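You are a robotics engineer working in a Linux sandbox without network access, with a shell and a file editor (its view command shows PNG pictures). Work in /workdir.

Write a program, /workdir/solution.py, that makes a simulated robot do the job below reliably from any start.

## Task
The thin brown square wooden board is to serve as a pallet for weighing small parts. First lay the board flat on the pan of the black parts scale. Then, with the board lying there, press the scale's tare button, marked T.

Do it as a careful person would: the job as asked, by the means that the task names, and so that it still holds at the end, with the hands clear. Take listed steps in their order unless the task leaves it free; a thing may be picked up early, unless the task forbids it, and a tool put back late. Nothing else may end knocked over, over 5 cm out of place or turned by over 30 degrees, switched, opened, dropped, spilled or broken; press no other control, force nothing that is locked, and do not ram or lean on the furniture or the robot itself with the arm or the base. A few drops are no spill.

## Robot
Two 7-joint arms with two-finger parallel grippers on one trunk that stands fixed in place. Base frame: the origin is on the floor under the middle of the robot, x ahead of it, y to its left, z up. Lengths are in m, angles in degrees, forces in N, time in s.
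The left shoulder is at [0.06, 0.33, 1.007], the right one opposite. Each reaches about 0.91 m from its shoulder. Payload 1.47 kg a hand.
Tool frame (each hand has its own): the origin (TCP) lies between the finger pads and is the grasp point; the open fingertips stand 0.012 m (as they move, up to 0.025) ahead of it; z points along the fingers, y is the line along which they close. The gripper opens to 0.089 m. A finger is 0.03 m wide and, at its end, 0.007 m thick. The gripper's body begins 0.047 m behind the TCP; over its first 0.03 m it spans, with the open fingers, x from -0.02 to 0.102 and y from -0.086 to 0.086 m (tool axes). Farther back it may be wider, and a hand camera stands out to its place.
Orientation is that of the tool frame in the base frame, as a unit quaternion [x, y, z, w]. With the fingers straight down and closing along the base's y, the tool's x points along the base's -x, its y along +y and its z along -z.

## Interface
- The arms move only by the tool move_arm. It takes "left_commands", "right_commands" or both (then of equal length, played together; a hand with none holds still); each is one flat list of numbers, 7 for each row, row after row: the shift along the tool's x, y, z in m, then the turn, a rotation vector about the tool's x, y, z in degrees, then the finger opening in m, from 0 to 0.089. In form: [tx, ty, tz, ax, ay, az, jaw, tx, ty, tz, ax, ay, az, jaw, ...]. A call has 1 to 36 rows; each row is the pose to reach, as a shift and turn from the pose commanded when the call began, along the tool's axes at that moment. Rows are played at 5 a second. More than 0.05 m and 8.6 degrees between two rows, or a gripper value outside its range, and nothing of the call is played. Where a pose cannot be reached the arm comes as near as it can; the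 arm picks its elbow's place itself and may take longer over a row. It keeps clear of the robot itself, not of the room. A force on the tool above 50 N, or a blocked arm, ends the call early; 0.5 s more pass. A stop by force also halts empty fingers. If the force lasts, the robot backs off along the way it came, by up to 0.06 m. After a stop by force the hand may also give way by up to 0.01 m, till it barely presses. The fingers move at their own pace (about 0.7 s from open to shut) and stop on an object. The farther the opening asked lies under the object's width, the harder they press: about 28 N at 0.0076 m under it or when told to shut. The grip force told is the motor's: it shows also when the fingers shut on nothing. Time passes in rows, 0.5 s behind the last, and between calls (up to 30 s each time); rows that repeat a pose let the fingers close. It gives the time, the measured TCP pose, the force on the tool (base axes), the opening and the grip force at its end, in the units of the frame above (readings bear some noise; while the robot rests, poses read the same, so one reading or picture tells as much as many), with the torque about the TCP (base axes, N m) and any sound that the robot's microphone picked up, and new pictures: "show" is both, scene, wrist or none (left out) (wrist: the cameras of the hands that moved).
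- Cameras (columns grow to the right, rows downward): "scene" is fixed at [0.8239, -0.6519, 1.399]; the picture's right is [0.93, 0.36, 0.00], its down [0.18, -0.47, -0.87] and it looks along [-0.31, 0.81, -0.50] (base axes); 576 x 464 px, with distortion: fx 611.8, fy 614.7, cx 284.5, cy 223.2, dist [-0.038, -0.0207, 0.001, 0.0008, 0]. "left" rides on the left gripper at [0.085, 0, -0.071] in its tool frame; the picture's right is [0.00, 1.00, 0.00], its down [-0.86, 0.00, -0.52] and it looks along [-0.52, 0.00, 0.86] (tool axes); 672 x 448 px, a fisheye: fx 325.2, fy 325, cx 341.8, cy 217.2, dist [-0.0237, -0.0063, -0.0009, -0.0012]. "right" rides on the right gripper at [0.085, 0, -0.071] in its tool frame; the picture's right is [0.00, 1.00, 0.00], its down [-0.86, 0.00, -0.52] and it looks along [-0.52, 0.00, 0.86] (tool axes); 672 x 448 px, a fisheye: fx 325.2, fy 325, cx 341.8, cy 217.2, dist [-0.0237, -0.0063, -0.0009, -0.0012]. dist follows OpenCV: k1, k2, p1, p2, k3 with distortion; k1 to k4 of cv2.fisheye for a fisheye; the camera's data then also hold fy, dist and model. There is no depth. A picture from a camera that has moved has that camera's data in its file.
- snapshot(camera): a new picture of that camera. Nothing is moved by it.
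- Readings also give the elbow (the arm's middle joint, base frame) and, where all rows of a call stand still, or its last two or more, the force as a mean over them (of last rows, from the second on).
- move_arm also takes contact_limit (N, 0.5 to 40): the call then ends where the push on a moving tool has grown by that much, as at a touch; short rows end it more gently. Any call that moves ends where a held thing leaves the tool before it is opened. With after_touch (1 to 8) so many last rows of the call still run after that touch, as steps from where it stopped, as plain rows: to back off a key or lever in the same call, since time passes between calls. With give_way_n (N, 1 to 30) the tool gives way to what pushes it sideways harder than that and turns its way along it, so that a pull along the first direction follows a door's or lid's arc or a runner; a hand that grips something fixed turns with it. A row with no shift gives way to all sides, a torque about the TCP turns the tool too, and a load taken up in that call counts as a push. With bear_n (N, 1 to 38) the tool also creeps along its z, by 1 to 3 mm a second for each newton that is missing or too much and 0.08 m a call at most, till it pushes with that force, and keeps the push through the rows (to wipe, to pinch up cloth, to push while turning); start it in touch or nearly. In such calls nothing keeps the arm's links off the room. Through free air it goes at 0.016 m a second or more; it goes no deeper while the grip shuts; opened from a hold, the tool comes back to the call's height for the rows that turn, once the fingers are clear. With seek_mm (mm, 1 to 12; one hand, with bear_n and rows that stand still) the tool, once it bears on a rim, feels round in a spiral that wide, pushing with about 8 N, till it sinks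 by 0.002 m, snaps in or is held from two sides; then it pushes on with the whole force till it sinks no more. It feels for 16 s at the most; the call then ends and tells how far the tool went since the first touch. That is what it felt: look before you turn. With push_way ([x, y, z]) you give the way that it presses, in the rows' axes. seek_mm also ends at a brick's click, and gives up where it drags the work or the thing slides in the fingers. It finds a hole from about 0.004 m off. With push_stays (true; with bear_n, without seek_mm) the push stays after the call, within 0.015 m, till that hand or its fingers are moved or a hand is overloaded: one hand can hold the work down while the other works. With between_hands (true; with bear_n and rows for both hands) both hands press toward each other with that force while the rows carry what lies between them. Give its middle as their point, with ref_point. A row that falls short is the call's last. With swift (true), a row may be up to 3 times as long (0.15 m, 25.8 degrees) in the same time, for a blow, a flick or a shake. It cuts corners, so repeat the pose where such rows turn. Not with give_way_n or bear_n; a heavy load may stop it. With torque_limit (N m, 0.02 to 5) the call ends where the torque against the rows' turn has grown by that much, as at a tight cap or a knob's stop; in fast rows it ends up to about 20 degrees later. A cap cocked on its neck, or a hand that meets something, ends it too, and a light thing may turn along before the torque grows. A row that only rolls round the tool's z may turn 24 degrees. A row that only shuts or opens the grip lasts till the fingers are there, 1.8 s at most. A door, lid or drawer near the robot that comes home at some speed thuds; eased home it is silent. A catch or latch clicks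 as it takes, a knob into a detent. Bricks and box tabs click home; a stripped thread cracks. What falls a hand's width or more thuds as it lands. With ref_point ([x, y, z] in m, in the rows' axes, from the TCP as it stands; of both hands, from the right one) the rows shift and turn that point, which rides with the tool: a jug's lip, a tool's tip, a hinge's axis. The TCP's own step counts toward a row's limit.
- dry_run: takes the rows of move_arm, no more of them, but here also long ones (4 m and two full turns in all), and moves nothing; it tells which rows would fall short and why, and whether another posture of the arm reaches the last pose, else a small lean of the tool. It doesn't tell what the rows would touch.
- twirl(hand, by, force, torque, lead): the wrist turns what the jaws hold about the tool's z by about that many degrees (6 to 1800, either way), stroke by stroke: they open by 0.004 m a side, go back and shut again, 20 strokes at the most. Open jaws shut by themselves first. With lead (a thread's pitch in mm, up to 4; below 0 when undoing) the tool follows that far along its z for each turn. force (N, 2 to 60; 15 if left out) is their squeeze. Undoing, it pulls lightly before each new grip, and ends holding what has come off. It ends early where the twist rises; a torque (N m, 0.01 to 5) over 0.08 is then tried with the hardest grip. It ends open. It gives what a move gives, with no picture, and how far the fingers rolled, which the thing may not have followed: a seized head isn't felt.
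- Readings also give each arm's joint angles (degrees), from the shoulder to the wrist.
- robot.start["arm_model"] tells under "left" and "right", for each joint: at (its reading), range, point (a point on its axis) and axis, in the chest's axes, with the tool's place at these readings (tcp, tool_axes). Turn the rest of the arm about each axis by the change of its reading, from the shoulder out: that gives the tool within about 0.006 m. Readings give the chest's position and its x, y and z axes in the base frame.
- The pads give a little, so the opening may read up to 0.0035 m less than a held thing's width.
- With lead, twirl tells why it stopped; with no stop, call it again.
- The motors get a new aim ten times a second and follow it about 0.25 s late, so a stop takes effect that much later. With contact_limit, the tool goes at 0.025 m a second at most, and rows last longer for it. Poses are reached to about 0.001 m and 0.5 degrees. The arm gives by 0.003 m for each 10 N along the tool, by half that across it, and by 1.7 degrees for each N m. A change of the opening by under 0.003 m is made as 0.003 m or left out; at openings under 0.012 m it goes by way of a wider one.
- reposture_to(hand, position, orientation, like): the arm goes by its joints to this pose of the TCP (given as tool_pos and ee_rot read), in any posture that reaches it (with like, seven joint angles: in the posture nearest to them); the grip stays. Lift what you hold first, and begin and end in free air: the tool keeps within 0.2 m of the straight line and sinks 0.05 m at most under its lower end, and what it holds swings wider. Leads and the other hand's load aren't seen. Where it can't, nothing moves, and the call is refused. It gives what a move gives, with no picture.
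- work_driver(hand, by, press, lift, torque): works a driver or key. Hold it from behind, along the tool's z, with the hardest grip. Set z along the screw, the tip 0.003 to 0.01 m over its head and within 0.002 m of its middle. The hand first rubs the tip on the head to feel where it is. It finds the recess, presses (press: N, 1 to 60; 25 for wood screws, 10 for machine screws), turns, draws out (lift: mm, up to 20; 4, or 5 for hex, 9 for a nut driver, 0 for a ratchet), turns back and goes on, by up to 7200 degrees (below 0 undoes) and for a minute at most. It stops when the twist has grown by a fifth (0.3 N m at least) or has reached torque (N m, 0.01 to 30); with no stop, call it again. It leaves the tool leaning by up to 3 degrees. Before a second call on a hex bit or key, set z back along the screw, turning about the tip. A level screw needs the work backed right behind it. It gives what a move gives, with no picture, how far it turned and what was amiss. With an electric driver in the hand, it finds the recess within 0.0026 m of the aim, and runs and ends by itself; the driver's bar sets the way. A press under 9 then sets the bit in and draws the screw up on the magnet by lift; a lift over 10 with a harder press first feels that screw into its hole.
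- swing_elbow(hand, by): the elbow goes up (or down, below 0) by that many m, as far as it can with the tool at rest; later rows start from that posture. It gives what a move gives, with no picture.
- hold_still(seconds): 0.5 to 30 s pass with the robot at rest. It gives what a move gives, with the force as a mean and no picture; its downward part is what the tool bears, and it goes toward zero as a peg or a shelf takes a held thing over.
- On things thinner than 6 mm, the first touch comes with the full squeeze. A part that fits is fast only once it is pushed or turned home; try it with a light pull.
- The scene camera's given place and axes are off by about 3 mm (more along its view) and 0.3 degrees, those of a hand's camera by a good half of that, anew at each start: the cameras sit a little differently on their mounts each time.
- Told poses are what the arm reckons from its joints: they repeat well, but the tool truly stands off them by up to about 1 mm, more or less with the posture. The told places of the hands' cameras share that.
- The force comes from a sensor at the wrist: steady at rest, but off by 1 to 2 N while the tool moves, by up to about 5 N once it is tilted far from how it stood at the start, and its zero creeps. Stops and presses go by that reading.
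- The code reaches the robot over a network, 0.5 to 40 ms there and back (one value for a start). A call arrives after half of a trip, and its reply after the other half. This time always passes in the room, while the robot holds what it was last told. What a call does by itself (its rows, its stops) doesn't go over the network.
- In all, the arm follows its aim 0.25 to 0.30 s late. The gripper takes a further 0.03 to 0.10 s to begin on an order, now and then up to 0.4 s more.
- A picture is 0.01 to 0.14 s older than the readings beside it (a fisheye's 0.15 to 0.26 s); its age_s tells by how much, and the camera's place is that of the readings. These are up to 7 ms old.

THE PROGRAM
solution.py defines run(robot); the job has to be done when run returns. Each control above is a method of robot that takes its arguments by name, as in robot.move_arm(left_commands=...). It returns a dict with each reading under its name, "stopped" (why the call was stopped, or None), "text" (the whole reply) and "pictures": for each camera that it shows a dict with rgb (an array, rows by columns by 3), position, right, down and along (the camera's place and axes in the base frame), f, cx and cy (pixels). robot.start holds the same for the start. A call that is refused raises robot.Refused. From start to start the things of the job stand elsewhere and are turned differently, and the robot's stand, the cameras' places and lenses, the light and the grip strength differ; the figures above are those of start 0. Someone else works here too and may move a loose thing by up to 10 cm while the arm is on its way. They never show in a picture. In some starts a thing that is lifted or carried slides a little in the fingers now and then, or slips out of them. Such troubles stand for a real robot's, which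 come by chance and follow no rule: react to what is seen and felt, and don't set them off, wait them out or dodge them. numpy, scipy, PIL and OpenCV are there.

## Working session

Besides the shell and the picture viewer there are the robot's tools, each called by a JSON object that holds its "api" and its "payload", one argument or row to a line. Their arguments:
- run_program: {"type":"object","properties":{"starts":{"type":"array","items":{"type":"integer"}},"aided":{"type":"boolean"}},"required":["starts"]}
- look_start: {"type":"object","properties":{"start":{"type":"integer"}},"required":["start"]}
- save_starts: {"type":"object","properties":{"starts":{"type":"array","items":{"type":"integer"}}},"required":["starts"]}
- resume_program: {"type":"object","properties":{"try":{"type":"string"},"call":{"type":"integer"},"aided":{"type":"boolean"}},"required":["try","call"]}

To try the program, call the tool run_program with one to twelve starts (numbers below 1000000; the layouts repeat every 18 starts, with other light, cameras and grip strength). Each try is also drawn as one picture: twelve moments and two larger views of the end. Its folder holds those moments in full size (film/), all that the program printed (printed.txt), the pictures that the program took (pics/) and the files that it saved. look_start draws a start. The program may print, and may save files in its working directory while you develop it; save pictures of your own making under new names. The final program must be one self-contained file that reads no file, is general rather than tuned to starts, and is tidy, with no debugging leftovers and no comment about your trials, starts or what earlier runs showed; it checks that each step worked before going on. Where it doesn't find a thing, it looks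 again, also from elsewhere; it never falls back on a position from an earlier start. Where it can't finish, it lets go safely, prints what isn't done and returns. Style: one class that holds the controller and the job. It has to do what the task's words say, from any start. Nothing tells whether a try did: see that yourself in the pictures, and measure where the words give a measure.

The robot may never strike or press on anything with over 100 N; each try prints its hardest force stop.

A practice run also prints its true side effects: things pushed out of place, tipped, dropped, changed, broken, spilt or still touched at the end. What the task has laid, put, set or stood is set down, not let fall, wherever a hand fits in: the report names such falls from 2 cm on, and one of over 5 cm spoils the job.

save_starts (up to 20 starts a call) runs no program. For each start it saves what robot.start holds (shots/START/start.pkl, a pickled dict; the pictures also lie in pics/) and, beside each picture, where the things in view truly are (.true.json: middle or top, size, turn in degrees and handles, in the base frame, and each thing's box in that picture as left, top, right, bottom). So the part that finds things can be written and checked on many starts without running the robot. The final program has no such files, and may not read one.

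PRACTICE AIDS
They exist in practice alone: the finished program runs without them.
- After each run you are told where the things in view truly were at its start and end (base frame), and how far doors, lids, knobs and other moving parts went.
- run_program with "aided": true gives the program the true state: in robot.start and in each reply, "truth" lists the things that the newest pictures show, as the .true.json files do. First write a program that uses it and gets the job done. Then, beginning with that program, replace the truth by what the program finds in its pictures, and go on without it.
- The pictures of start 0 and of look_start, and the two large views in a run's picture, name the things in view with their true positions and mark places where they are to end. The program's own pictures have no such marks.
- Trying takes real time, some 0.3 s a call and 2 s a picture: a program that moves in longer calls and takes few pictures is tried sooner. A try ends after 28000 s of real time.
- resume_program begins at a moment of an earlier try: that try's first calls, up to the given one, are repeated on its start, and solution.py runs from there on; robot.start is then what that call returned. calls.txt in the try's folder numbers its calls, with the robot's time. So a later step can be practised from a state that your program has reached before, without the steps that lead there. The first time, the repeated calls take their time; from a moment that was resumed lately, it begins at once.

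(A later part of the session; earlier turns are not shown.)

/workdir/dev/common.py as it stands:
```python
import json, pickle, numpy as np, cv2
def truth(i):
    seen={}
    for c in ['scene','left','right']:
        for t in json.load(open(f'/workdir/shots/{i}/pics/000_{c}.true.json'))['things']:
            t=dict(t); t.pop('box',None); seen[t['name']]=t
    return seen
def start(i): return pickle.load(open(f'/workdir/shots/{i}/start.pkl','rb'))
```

View /workdir/dev/m_scene0.png

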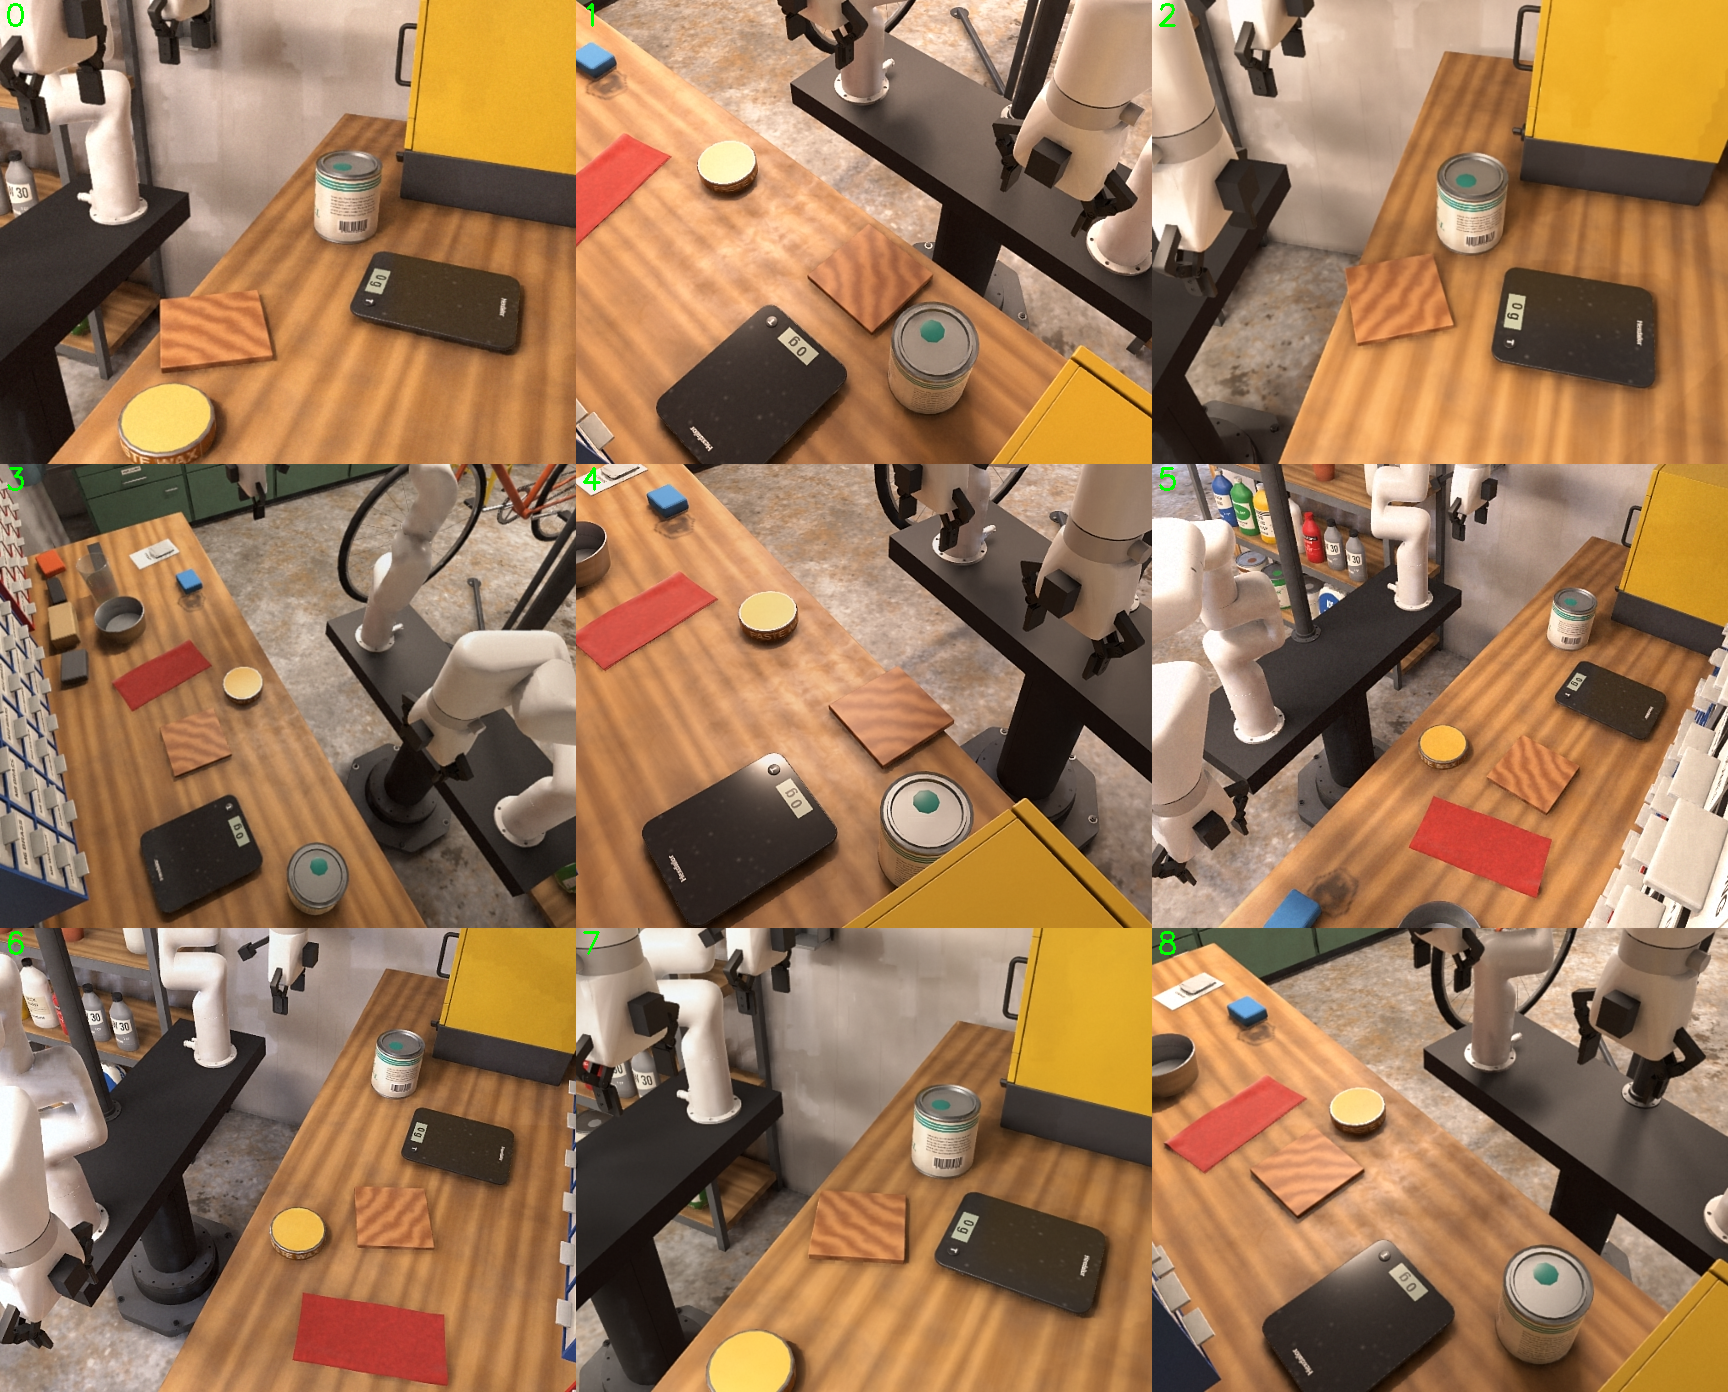

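View /workdir/dev/m_scene1.png

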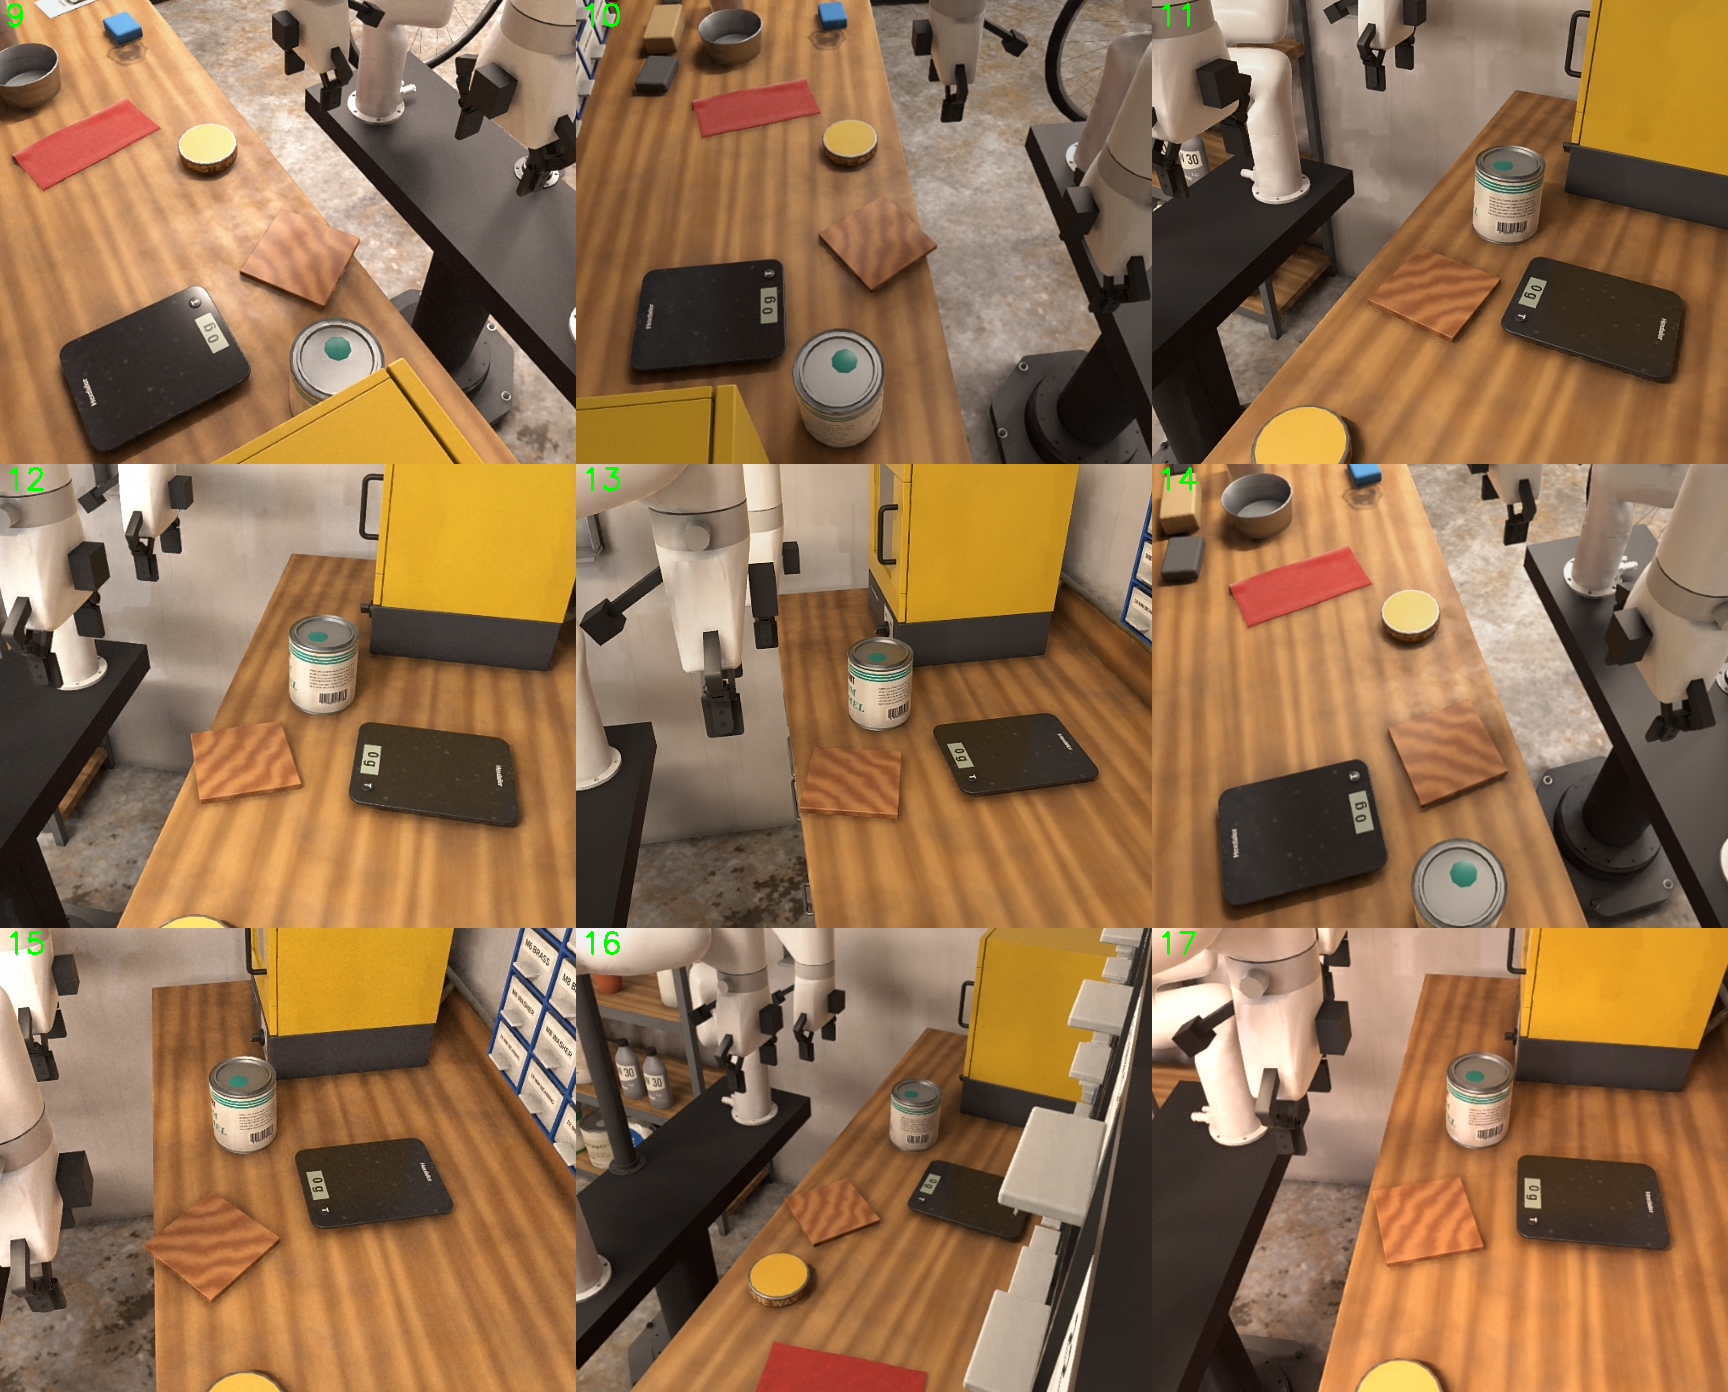

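View /workdir/dev/m_right0.png

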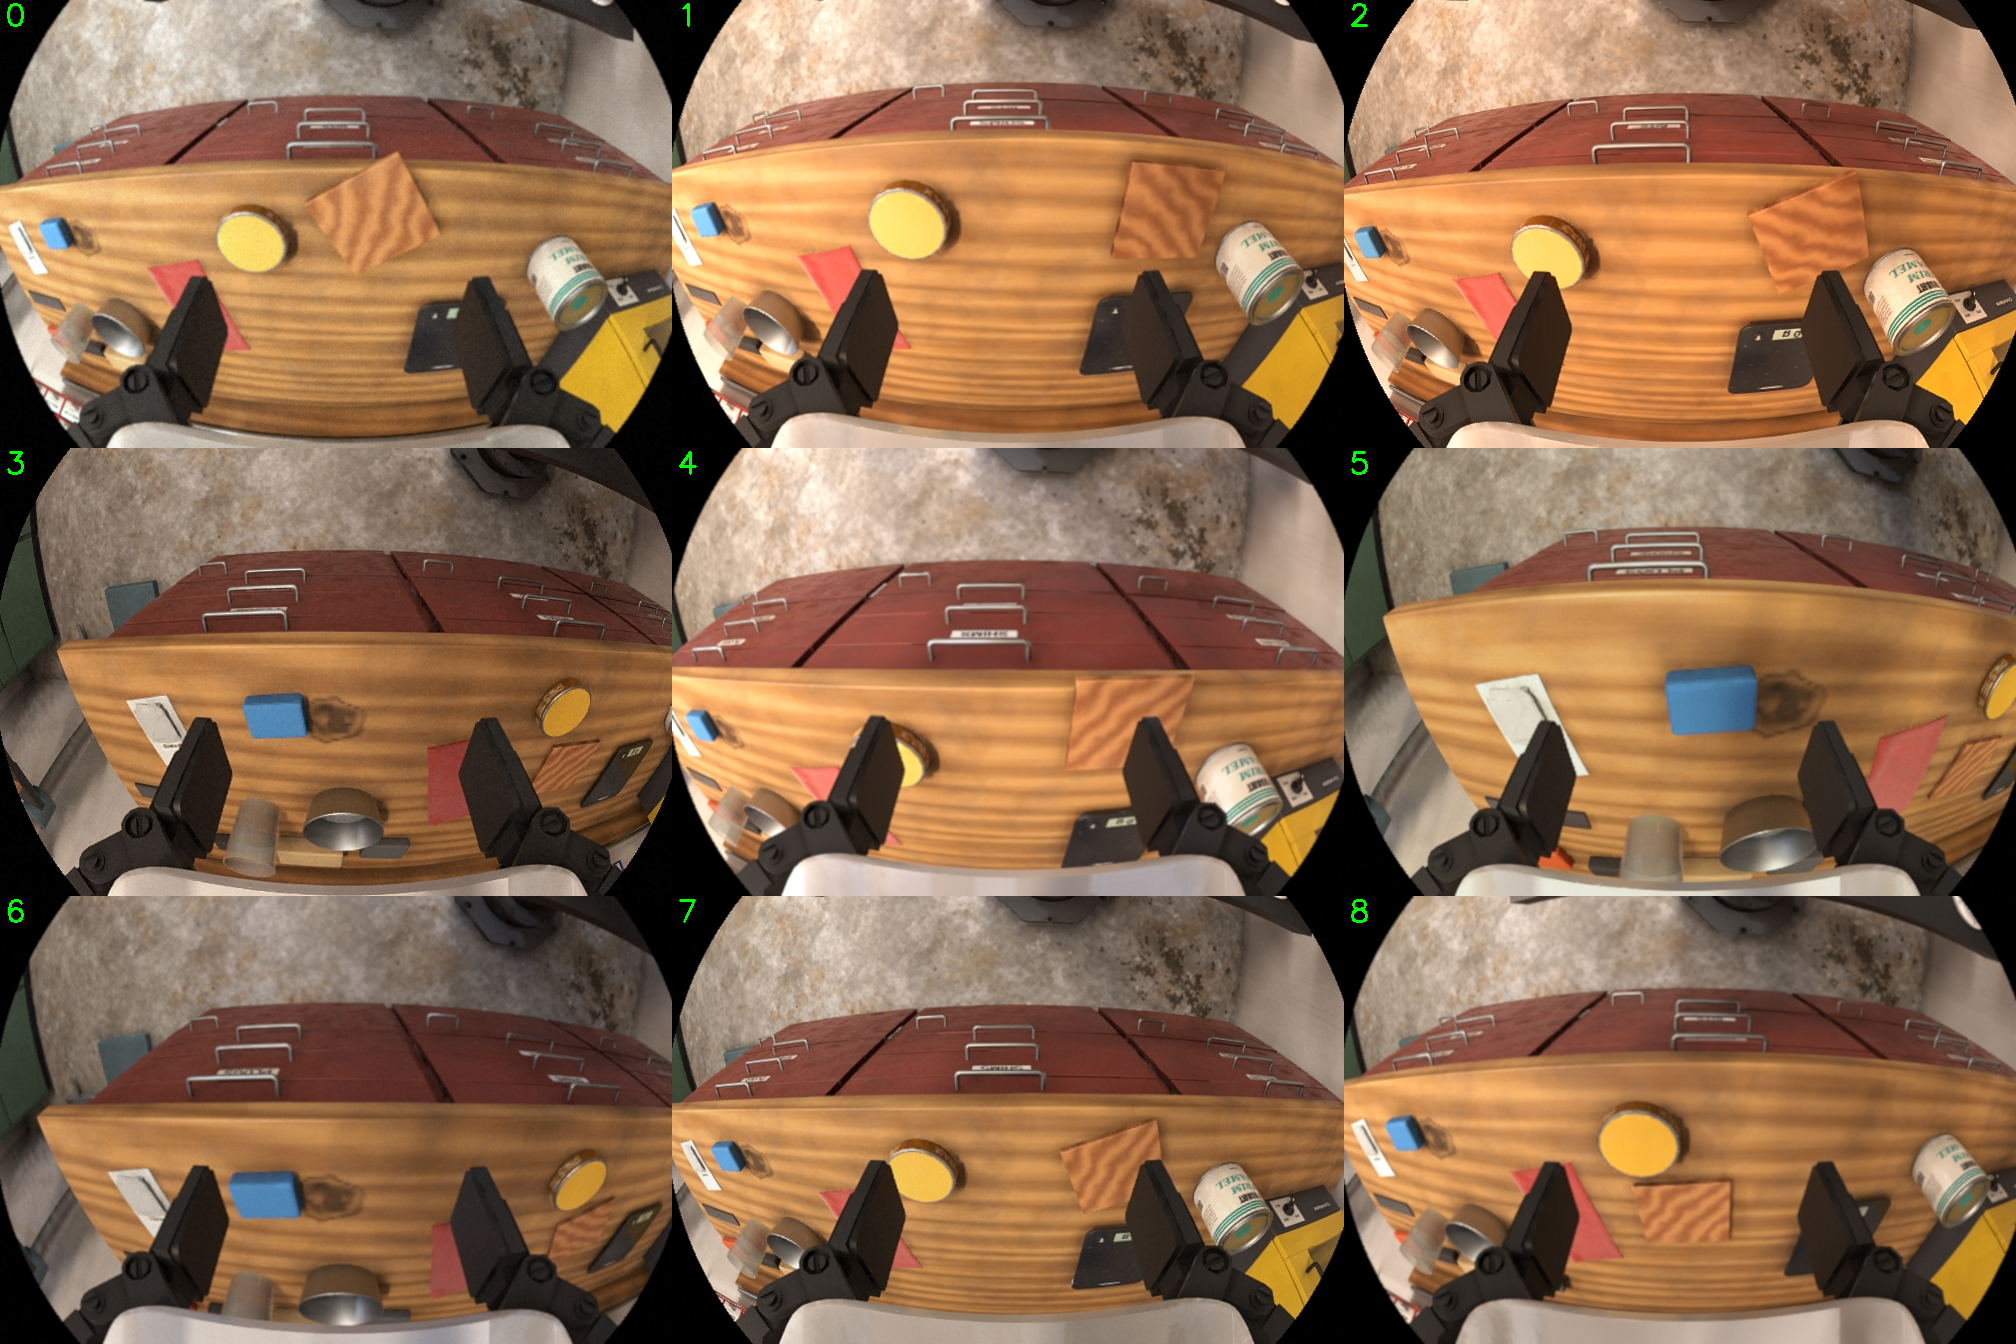

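```bash
cd /workdir; cat > dev/lib.py <<'E'
import numpy as np, cv2, pickle
from scipy.spatial.transform import Rotation as Rot
def frame(lean=0,az=0,roll=0):
    """fingers lean forward from straight down by lean toward azimuth az; roll 0 = camera on top / ahead"""
    R0=np.array([[1,0,0],[0,-1,0],[0,0,-1.]])
    return (Rot.from_euler('z',az,degrees=True)*Rot.from_euler('y',-lean,degrees=True)).as_matrix()@R0@Rot.from_euler('z',roll,degrees=True).as_matrix()
class C:
    def __init__(s,robot):
        s.r=robot; s.last=robot.start; s.jaw={h:min(.089,s.last[h+'_opening']) for h in('left','right')}; s.n=0
    def pose(s,h): return np.array(s.last[h+'_tool_pos']),Rot.from_quat(s.last[h+'_ee_rot']).as_matrix()
    def rows(s,h,p,R,jaw,n,hold=0):
        p0,R0=s.pose(h); d=R0.T@(p-p0); a=Rot.from_matrix(R0.T@R).as_rotvec(degrees=True)
        out=[]
        for k in list(range(1,n+1))+[n]*hold: out+=list(d*k/n)+list(a*k/n)+[jaw]
        return [float(x) for x in out]
    def go(s,step=.04,hold=1,show=None,kw={},**g):
        n=1
        for h,t in g.items():
            p0,R0=s.pose(h); n=max(n,int(np.ceil(np.linalg.norm(np.array(t[0])-p0)/step)),int(np.ceil(np.degrees(Rot.from_matrix(R0.T@t[1]).magnitude())/8)))
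            if len(t)>2: s.jaw[h]=t[2]
        a={h+'_commands':s.rows(h,np.array(t[0]),t[1],s.jaw[h],n,hold) for h,t in g.items()}
        if show: a['show']=show
        s.last=s.r.move_arm(**a,**kw)
        for h,t in g.items():
            p0,R0=s.pose(h); print(h,'err',np.round((p0-t[0])*1000,1),round(np.degrees(Rot.from_matrix(R0.T@t[1]).magnitude()),2),'F',s.last[h+'_contact_force'],'T',s.last[h+'_torque'],'q',s.last[h+'_joint angles'],s.last['stopped'])
        return s.last
    def repo(s,h,p,R,like=None):
        k={} if like is None else dict(like=like)
        s.last=s.r.reposture_to(hand=h,position=[float(x) for x in p],orientation=[float(x) for x in Rot.from_matrix(R).as_quat()],**k)
        print('repo',h,s.last[h+'_tool_pos'],s.last[h+'_joint angles'],s.last['stopped'])
    def snap(s,cam,name):
        r=s.r.snapshot(camera=cam); pic=r['pictures'][cam]
        pickle.dump((pic,{k:v for k,v in s.last.items() if k!='pictures'}),open(name+'.pkl','wb'))
        cv2.imwrite(name+'.png',pic['rgb'][...,::-1]); return r
E
cat > dev/e1.py <<'E'
def run(robot):
    c=C(robot)
    import os; print(os.getcwd(), os.path.exists('/workdir/dev/lib.py'))
    cam=robot.start['pictures']['scene']
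    P=cam['position']+cam['along']*0.42+cam['down']*0.12
    print(P)
    # tool z along picture's down, so that the silhouette is seen side-on
    z=cam['down']/np.linalg.norm(cam['down']); y=cam['right']/np.linalg.norm(cam['right']); x=np.cross(y,z)
    R=np.column_stack([x,y,z]); 
    print(R)
    k=0
    for roll,jaw in ((0,.089),(0,0),(90,0),(180,0)):
        Rr=R@Rot.from_euler('z',roll,degrees=True).as_matrix()
        if roll==0 and jaw>0: c.repo('right',P,Rr)
        else:
            try: c.repo('right',P,Rr)
            except robot.Refused as e: print(e)
        r=c.go(right=(P,Rr,jaw),hold=5)
        if k==0: print(r['text']); print(r.keys())
        r=c.snap('scene',f'g{k}'); 
        if k==0: print(r['text']); print(r.keys())
        c.snap('right',f'w{k}'); k+=1
E
cat dev/lib.py dev/e1.py > solution.py
```

```text
(no output)
```

{"api": "run_program", "payload": {
  "starts": [7]
}}

```text
start 7: the program crashed; ended at 0 s after 1 calls; force stops 0; side effects: none; picture: runs/002_start7/film.png
truly, at the start (base frame, m): birdhouse roof middle [0.594, 0.025, 0.865], turned 22.0 degrees; parts scale pan top [0.848, 0.08, 0.878], turned -90.0 degrees; parts scale tare button middle [0.744, 0.025, 0.879], slid to -0.0 (shut 0.0, open 0.002); wax tin middle [0.59, -0.26, 0.873], turned -90.0 degrees; enamel can middle [0.65, 0.24, 0.921], turned -90.0 degrees
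truly, at the end (base frame, m): birdhouse roof middle [0.594, 0.025, 0.865], turned 22.0 degrees; parts scale pan top [0.848, 0.08, 0.878], turned -90.0 degrees; parts scale tare button middle [0.744, 0.025, 0.879], slid to -0.0 (shut 0.0, open 0.002); wax tin middle [0.59, -0.26, 0.873], turned -90.0 degrees; enamel can middle [0.65, 0.24, 0.921], turned -90.0 degrees
truly, parts that move: parts scale tare button slides from 0 (shut) to 2 (open) mm: -0 at the start, -0 to -0 on the way, -0 at the end
/workdir/runs/002_start7 True
[ 0.762072 -0.3168    1.152608]
[[-0.35022592  0.8972688   0.26879704]
 [ 0.7117955   0.44148465 -0.54629399]
 [-0.60884232  0.         -0.79329127]]
Traceback (most recent call last):
  File "solution.py", line 48, in run
    if roll==0 and jaw>0: c.repo('right',P,Rr)
                          ~~~~~~^^^^^^^^^^^^^^
  File "solution.py", line 29, in repo
    s.last=s.r.reposture_to(hand=h,position=[float(x) for x in p],orientation=[float(x) for x in Rot.from_matrix(R).as_quat()],**k)
           ~~~~~~~~~~~~~~~~^^^^^^^^^^^^^^^^^^^^^^^^^^^^^^^^^^^^^^^^^^^^^^^^^^^^^^^^^^^^^^^^^^^^^^^^^^^^^^^^^^^^^^^^^^^^^^^^^^^^^^^^
Refused: it found no way there; nothing moved
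```

```bash
cd /workdir; cat > dev/kin.py <<'E'
import numpy as np
from scipy.spatial.transform import Rotation as Rot
from scipy.optimize import least_squares
class Arm:
    def __init__(s,st,h):
        m=st['arm_model'][h]; s.at=np.array(m['at']); s.rng=np.array(m['range']); s.pt=np.array(m['point'])+np.array(st['chest position']); s.ax=np.array(m['axis'])
        s.tcp=np.array(m['tcp'])+np.array(st['chest position']); s.R=np.array(m['tool_axes']).T
    def fk(s,q):
        R=np.eye(3); t=np.zeros(3); pts=[]
        for i in range(7):
            pts.append(R@s.pt[i]+t)
            Ri=Rot.from_rotvec(s.ax[i]*np.radians(q[i]-s.at[i])).as_matrix()
            t=t+R@(s.pt[i]-Ri@s.pt[i]); R=R@Ri
        return R@s.tcp+t,R@s.R,np.array(pts)
    def ik(s,p,R,q0):
        def f(q):
            a,b,_=s.fk(q); return np.r_[(a-p)*1000,Rot.from_matrix(R.T@b).as_rotvec(degrees=True)*3,(q-q0)*0.003]
        r=least_squares(f,np.clip(q0,s.rng[:,0]+3.1,s.rng[:,1]-3.1),bounds=(s.rng[:,0]+3,s.rng[:,1]-3))
        return r.x,np.linalg.norm(r.fun[:6])
E
cd dev; python3 -c "
from common import *; from kin import *; from lib import frame
np.set_printoptions(precision=3,suppress=True,linewidth=150)
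for i in range(18): print(i,start(i)['left_joint angles'],start(i)['right_joint angles'])
st=start(0)
for h,sg in(('left',1),('right',-1)):
    a=Arm(st,h)
    for P in ((.55,0),(.848,.08),(.848,.13),(.848,.03),(.727,-.155)):
      for lean in (20,30,40,50):
        q0=a.at.copy(); q0[6]+=180
        R=frame(lean,0); p=np.array([P[0],P[1]+sg*.077,.885])-R[:,2]*.02
        q,e=a.ik(p,R,q0); print(h,P,lean,q.round(0),round(e,1),a.fk(q)[2][3])
"

```

```text
0 [45.8, -24.4, -11.7, 107.2, -4.8, 96.7, -145.5] [57.9, -19.7, -19.2, 101.6, -6.4, 97.0, -140.9]
1 [84.6, -45.8, -42.8, 114.9, -29.8, 100.4, -134.2] [58.3, -21.4, -19.6, 109.3, -7.1, 91.0, -140.1]
2 [56.5, -29.1, -19.5, 108.7, -9.3, 99.0, -142.2] [43.2, -13.7, -5.1, 107.0, -1.2, 86.6, -141.7]
3 [43.6, -26.8, -10.6, 119.4, -4.8, 87.1, -145.6] [-35.0, -13.9, -8.0, 104.1, -1.9, 89.6, 137.2]
4 [86.0, -33.8, -48.1, 114.6, -24.5, 89.6, -136.6] [47.7, -17.1, -10.1, 117.6, -3.1, 79.2, -141.4]
5 [63.5, -31.0, -23.9, 112.0, -12.1, 96.6, -138.8] [-19.4, 7.9, -24.1, 96.1, 3.3, 76.7, 135.9]
6 [70.0, -24.9, -28.5, 114.2, -11.6, 88.0, -135.8] [-40.5, -15.2, -3.3, 115.3, -0.8, 80.0, 136.5]
7 [63.7, -31.7, -24.4, 115.5, -12.6, 93.8, -138.3] [57.8, -20.3, -19.0, 107.6, -6.5, 91.6, -140.2]
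8 [45.2, -23.1, -10.8, 108.3, -4.2, 94.4, -145.1] [64.3, -36.6, -25.0, 118.8, -14.6, 95.1, -137.5]
9 [62.9, -33.8, -23.3, 110.3, -12.9, 101.0, -139.3] [47.5, -17.3, -10.0, 116.4, -2.9, 80.7, -141.6]
10 [70.5, -29.0, -29.7, 119.7, -13.9, 86.1, -135.0] [87.3, -26.0, -55.5, 113.3, -21.3, 82.7, -142.4]
11 [69.6, -37.4, -38.5, 120.6, -22.2, 90.3, -142.8] [60.6, -23.1, -21.6, 112.9, -8.3, 88.8, -139.2]
12 [53.3, -27.8, -17.6, 120.4, -8.0, 86.3, -141.8] [56.3, -21.5, -18.2, 111.6, -6.6, 88.9, -140.5]
13 [41.2, -20.5, -17.7, 119.9, -6.3, 79.8, -154.1] [55.6, -17.8, -16.9, 103.0, -5.1, 94.0, -140.9]
14 [63.2, -34.1, -23.6, 112.2, -13.2, 99.4, -138.9] [57.9, -22.6, -19.5, 111.1, -7.3, 90.4, -140.2]
15 [63.6, -33.8, -24.5, 118.0, -13.5, 93.3, -138.0] [54.1, -20.6, -16.4, 117.2, -5.7, 82.7, -140.6]
16 [48.9, -25.0, -13.8, 119.1, -5.8, 85.3, -143.2] [51.3, -14.8, -13.0, 98.4, -3.3, 96.0, -141.6]
17 [63.0, -35.2, -23.7, 113.2, -13.4, 99.4, -138.9] [48.3, -13.3, -10.0, 98.3, -2.3, 94.8, -141.7]
left (0.55, 0) 20 [ 44.   9. -14. 124. -15.  31.  42.] 0.0 [0.137 0.274 1.289]
left (0.55, 0) 30 [ 46.   6. -17. 130. -37.  21.  62.] 0.0 [0.128 0.282 1.293]
left (0.55, 0) 40 [ 44.   6. -16. 132. -71.  18.  93.] 0.0 [0.127 0.285 1.294]
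left (0.55, 0) 50 [  41.    6.  -10.  133. -100.   23.  122.] 0.0 [0.126 0.285 1.294]
left (0.848, 0.08) 20 [15. 71. -5. 23. -0. 66. 14.] 3.5 [0.345 0.26  1.053]
left (0.848, 0.08) 30 [19. 53. -8. 60. -2. 38. 16.] 0.0 [0.314 0.253 1.142]
left (0.848, 0.08) 40 [ 21.  48. -11.  75.  -8.  18.  23.] 0.0 [0.299 0.248 1.165]
left (0.848, 0.08) 50 [ 28.  48. -21.  84. -12.   1.  32.] 0.0 [0.29  0.229 1.166]
left (0.848, 0.13) 20 [12. 63. -6. 36.  2. 61.  9.] 0.0 [0.34  0.277 1.091]
left (0.848, 0.13) 30 [14. 50. -7. 66. -0. 35. 11.] 0.0 [0.311 0.272 1.156]
left (0.848, 0.13) 40 [16. 46. -8. 80. -6. 16. 17.] 0.0 [0.298 0.271 1.175]
left (0.848, 0.13) 50 [ 21.  46. -16.  88. -12.  -2.  27.] 0.0 [0.294 0.256 1.176]
left (0.848, 0.03) 20 [19. 72. -6. 23. -0. 63. 18.] 11.6 [0.341 0.241 1.05 ]
left (0.848, 0.03) 30 [22. 58. -9. 51. -3. 43. 21.] 0.0 [0.319 0.234 1.118]
left (0.848, 0.03) 40 [ 26.  52. -13.  69.  -9.  22.  28.] 0.0 [0.3   0.227 1.149]
left (0.848, 0.03) 50 [ 33.  51. -24.  79. -13.   5.  38.] 0.0 [0.288 0.206 1.152]
left (0.727, -0.155) 20 [38. 61. -9. 40. -3. 63. 36.] 0.0 [0.287 0.163 1.102]
left (0.727, -0.155) 30 [ 43.  50. -13.  64. -11.  42.  44.] 0.0 [0.256 0.162 1.154]
left (0.727, -0.155) 40 [ 50.  47. -21.  76. -20.  28.  55.] 0.0 [0.234 0.153 1.171]
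left (0.727, -0.155) 50 [ 61.  49. -35.  84. -27.  15.  69.] 0.0 [0.208 0.127 1.167]
right (0.55, 0) 20 [ 52.   9. -23. 124. -13.  31.  40.] 0.0 [ 0.134 -0.268  1.289]
right (0.55, 0) 30 [ 55.   7. -26. 131. -35.  20.  60.] 0.0 [ 0.125 -0.277  1.293]
right (0.55, 0) 40 [ 54.   6. -26. 133. -69.  17.  92.] 0.0 [ 0.124 -0.281  1.294]
right (0.55, 0) 50 [ 50.   6. -19. 133. -99.  22. 123.] 0.0 [ 0.124 -0.28   1.294]
right (0.848, 0.08) 20 [27. 73. -9. 23.  0. 57. 25.] 36.5 [ 0.328 -0.204  1.042]
right (0.848, 0.08) 30 [ 29.  75. -14.  23.   0.  52.  28.] 14.3 [ 0.326 -0.199  1.036]
right (0.848, 0.08) 40 [ 33.  66. -17.  42.  -6.  37.  35.] 0.0 [ 0.31  -0.186  1.079]
right (0.848, 0.08) 50 [ 39.  62. -25.  59. -14.  18.  47.] 0.0 [ 0.291 -0.17   1.105]
right (0.848, 0.13) 20 [ 30.  74. -10.  23.   0.  53.  29.] 51.1 [ 0.321 -0.19   1.037]
right (0.848, 0.13) 30 [ 32.  76. -16.  23.   0.  49.  32.] 30.1 [ 0.319 -0.184  1.031]
right (0.848, 0.13) 40 [ 34.  78. -23.  23.   0.  44.  36.] 10.6 [ 0.316 -0.179  1.023]
right (0.848, 0.13) 50 [ 39.  71. -24.  41. -13.  29.  48.] 0.0 [ 0.301 -0.163  1.059]
right (0.848, 0.03) 20 [23. 72. -8. 23.  0. 60. 22.] 24.0 [ 0.334 -0.22   1.046]
right (0.848, 0.03) 30 [ 25.  74. -13.  23.   0.  56.  24.] 0.7 [ 0.332 -0.215  1.041]
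right (0.848, 0.03) 40 [ 31.  58. -16.  58.  -7.  28.  32.] 0.0 [ 0.303 -0.2    1.121]
right (0.848, 0.03) 50 [ 37.  56. -25.  70. -13.  12.  43.] 0.0 [ 0.288 -0.184  1.131]
right (0.727, -0.155) 20 [ 23.  30. -16.  96.   8.  36.   5.] 0.0 [ 0.239 -0.27   1.237]
right (0.727, -0.155) 30 [ 23.  26. -15. 107.   3.  18.   9.] 0.0 [ 0.224 -0.275  1.25 ]
right (0.727, -0.155) 40 [ 23.  25. -16. 116. -11.   1.  22.] 0.0 [ 0.22  -0.277  1.253]
right (0.727, -0.155) 50 [ 37.  29. -32. 122. -12. -17.  28.] 0.0 [ 0.221 -0.242  1.241]
```

```bash
cd /workdir; cat > dev/e1.py <<'E'
def run(robot):
    c=C(robot)
    k=0
    P=np.array([.70,-.22,1.06])
    c.go(right=(np.array([.55,-.2,1.12]),c.pose('right')[1],.089))
    for yaw,jaw in ((-116-90,.089),(-116-90,0),(-116,0),(-116,.089),(-116+90,0),(64,0)):
        Rr=frame(0,yaw)
        r=c.go(right=(P,Rr,jaw),hold=5)
        if k==0: print(r['text']); print(r.keys())
        r=c.snap('scene',f'g{k}'); 
        if k==0: print(r['text']); print(r.keys())
        c.snap('right',f'w{k}'); k+=1
E
cat dev/lib.py dev/e1.py > solution.py
```

```text
(no output)
```

{"api": "run_program", "payload": {
  "starts": [7]
}}

```text
start 7: the program ran to its end; ended at 17 s after 19 calls; force stops 0; side effects: none; picture: runs/003_start7/film.png
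truly, at the start (base frame, m): birdhouse roof middle [0.594, 0.025, 0.865], turned 22.0 degrees; parts scale pan top [0.848, 0.08, 0.878], turned -90.0 degrees; parts scale tare button middle [0.744, 0.025, 0.879], slid to -0.0 (shut 0.0, open 0.002); wax tin middle [0.59, -0.26, 0.873], turned -90.0 degrees; enamel can middle [0.65, 0.24, 0.921], turned -90.0 degrees
truly, at the end (base frame, m): birdhouse roof middle [0.594, 0.025, 0.865], turned 22.0 degrees; parts scale pan top [0.848, 0.08, 0.878], turned -90.0 degrees; parts scale tare button middle [0.744, 0.025, 0.879], slid to -0.0 (shut 0.0, open 0.002); wax tin middle [0.59, -0.26, 0.873], turned -90.0 degrees; shop rag middle [0.77, -0.399, 0.861], its own corners [[0.638, -0.365, 0.861], [0.64, -0.367, 0.863], [0.875, -0.32, 0.863], [0.874, -0.318, 0.861]], 52% lying open; knobs drawer middle [0.716, -0.15, 0.723], slid to 0.0 (shut 0.0, open 0.408); enamel can middle [0.65, 0.24, 0.921], turned -90.0 degrees; parts scale middle [0.83, 0.08, 0.869], turned -90.0 degrees; chain bath tin middle [0.82, -0.61, 0.89], turned -90.0 degrees
truly, parts that move: parts scale tare button slides from 0 (shut) to 2 (open) mm: -0 at the start, -0 to -0 on the way, -0 at the end; knobs drawer slides from 0 (shut) to 408 (open) mm: 0 at the start, 0 to 0 on the way, 0 at the end; M10 washer drawer slides from 0 (shut) to 115 (open) mm: 0 at the start, 0 to 0 on the way, 0 at the end; 19 mm bearing drawer slides from 0 (shut) to 115 (open) mm: 0 at the start, 0 to 0 on the way, 0 at the end; M8 washer drawer slides from 0 (shut) to 115 (open) mm: 0 at the start, 0 to 0 on the way, 0 at the end; 22 mm bearing drawer slides from 0 (shut) to 115 (open) mm: 0 at the start, 0 to 0 on the way, 0 at the end; 32 mm bearing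 drawer slides from 0 (shut) to 115 (open) mm: 0 at the start, 0 to 0 on the way, 0 at the end; M16 washer drawer slides from 0 (shut) to 115 (open) mm: 0 at the start, 0 to 0 on the way, 0 at the end
right err [0.2 0.4 0. ] 0.0 F [-0.2, 0.5, -0.5] T [-0.06, -0.03, -0.01] q [46.2, 8.5, -35.1, 83.1, 4.9, 89.9, -168.6] None
right err [-0.5 -0.6  0.6] 0.17 F [-0.1, 0.3, -0.1] T [-0.05, -0.02, 0.0] q [19.2, 49.5, -31.4, 31.3, 23.9, 102.5, -150.8] None
clock: 4.3
left_tool_pos: [0.3486, 0.179, 1.1329]
left_ee_rot: [0.0, 1.0, 0.0, 0.0]
left_contact_force: [0.1, -0.1, 0.2]
left_mean force: [0.21, -0.09, 0.13]
left_torque: [0.02, 0.02, 0.0]
left_opening: 0.0888
left_finger_force: 0.2
left_joint angles: [63.7, -31.7, -24.4, 115.5, -12.6, 93.8, -138.3]
left_elbow: [0.0289, 0.4409, 1.2809]
right_tool_pos: [0.6995, -0.2206, 1.0606]
right_ee_rot: [0.226, 0.974, 0.0, 0.001]
right_contact_force: [-0.1, 0.3, -0.1]
right_mean force: [0.06, 0.44, 0.12]
right_torque: [-0.05, -0.02, 0.0]
right_opening: 0.0888
right_finger_force: 0.1
right_joint angles: [19.2, 49.5, -31.4, 31.3, 23.9, 102.5, -150.8]
right_elbow: [0.307, -0.2731, 1.1632]
right joints allow a turn about the tool's z of: [330.0, -20.0]
chest position: [-0.0, 0.0001, 1.0072]
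chest axes: [[1.0, 0.0, 0.0], [0.0, 1.0, 0.0], [0.0, 0.0, 1.0]]
dict_keys(['stopped', 'text', 'clock', 'left_tool_pos', 'left_ee_rot', 'left_contact_force', 'left_mean force', 'left_torque', 'left_opening', 'left_finger_force', 'left_joint angles', 'left_elbow', 'right_tool_pos', 'right_ee_rot', 'right_contact_force', 'right_mean force', 'right_torque', 'right_opening', 'right_finger_force', 'right_joint angles', 'right_elbow', "right joints allow a turn about the tool's z of", 'chest position', 'chest axes', 'pictures'])
taken
dict_keys(['stopped', 'text', 'taken', 'pictures'])
right err [-0.1  0.4 -0.6] 0.23 F [0.1, 0.2, 0.1] T [-0.04, 0.01, 0.01] q [18.8, 50.1, -31.1, 30.1, 24.0, 103.0, -150.8] None
right err [-0.7 -0.1 -0.6] 43.83 F [0.2, 0.8, -0.3] T [-0.12, 0.04, 0.0] q [-7.1, 63.3, 96.7, 28.6, -82.1, 116.2, -175.2] None
right err [-2.   0.3 -1. ] 41.74 F [-0.3, 0.3, 0.1] T [-0.05, -0.04, 0.0] q [-8.7, 65.8, 106.0, 31.9, -90.0, 118.5, -175.6] None
right err [-3.4 -0.2 -2.2] 130.46 F [-0.1, 0.3, 0.3] T [-0.04, -0.01, 0.0] q [-11.2, 66.4, 106.8, 35.9, -88.9, 118.1, -175.1] None
right err [-0.1  0.   1.1] 0.12 F [0.2, 0.3, -0.2] T [-0.05, 0.03, 0.0] q [-3.7, 62.2, 91.7, 23.3, -79.6, 115.9, -41.6] None
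```

```bash
cd /workdir/runs/003_start7; ls . film pics | head -80; python3 -c "
import cv2,numpy as np
ims=[cv2.imread(f'g{k}.png') for k in range(6)]
cv2.imwrite('/workdir/dev/t.png',np.vstack([np.hstack(ims[:3]),np.hstack(ims[3:])]))
ims=[cv2.imread(f'w{k}.png') for k in (0,5)]
cv2.imwrite('/workdir/dev/t2.png',np.hstack(ims))
"
```

```text
.:
calls.txt
film
film.png
g0.pkl
g0.png
g1.pkl
g1.png
g2.pkl
g2.png
g3.pkl
g3.png
g4.pkl
g4.png
g5.pkl
g5.png
pics
printed.txt
solution.py
w0.pkl
w0.png
w1.pkl
w1.png
w2.pkl
w2.png
w3.pkl
w3.png
w4.pkl
w4.png
w5.pkl
w5.png

film:
00_0s.png
01_4s.png
02_4s.png
03_6s.png
04_9s.png
05_10s.png
06_10s.png
07_12s.png
08_17s.png
09_17s.png
10_17s.png
11_17s.png

pics:
000_left.json
000_left.png
000_right.json
000_right.png
000_scene.json
000_scene.png
003_scene.json
003_scene.png
004_right.json
004_right.png
006_scene.json
006_scene.png
007_right.json
007_right.png
009_scene.json
009_scene.png
010_right.json
010_right.png
012_scene.json
012_scene.png
013_right.json
013_right.png
015_scene.json
015_scene.png
016_right.json
016_right.png
019_scene.json
019_scene.png
020_right.json
020_right.png
```

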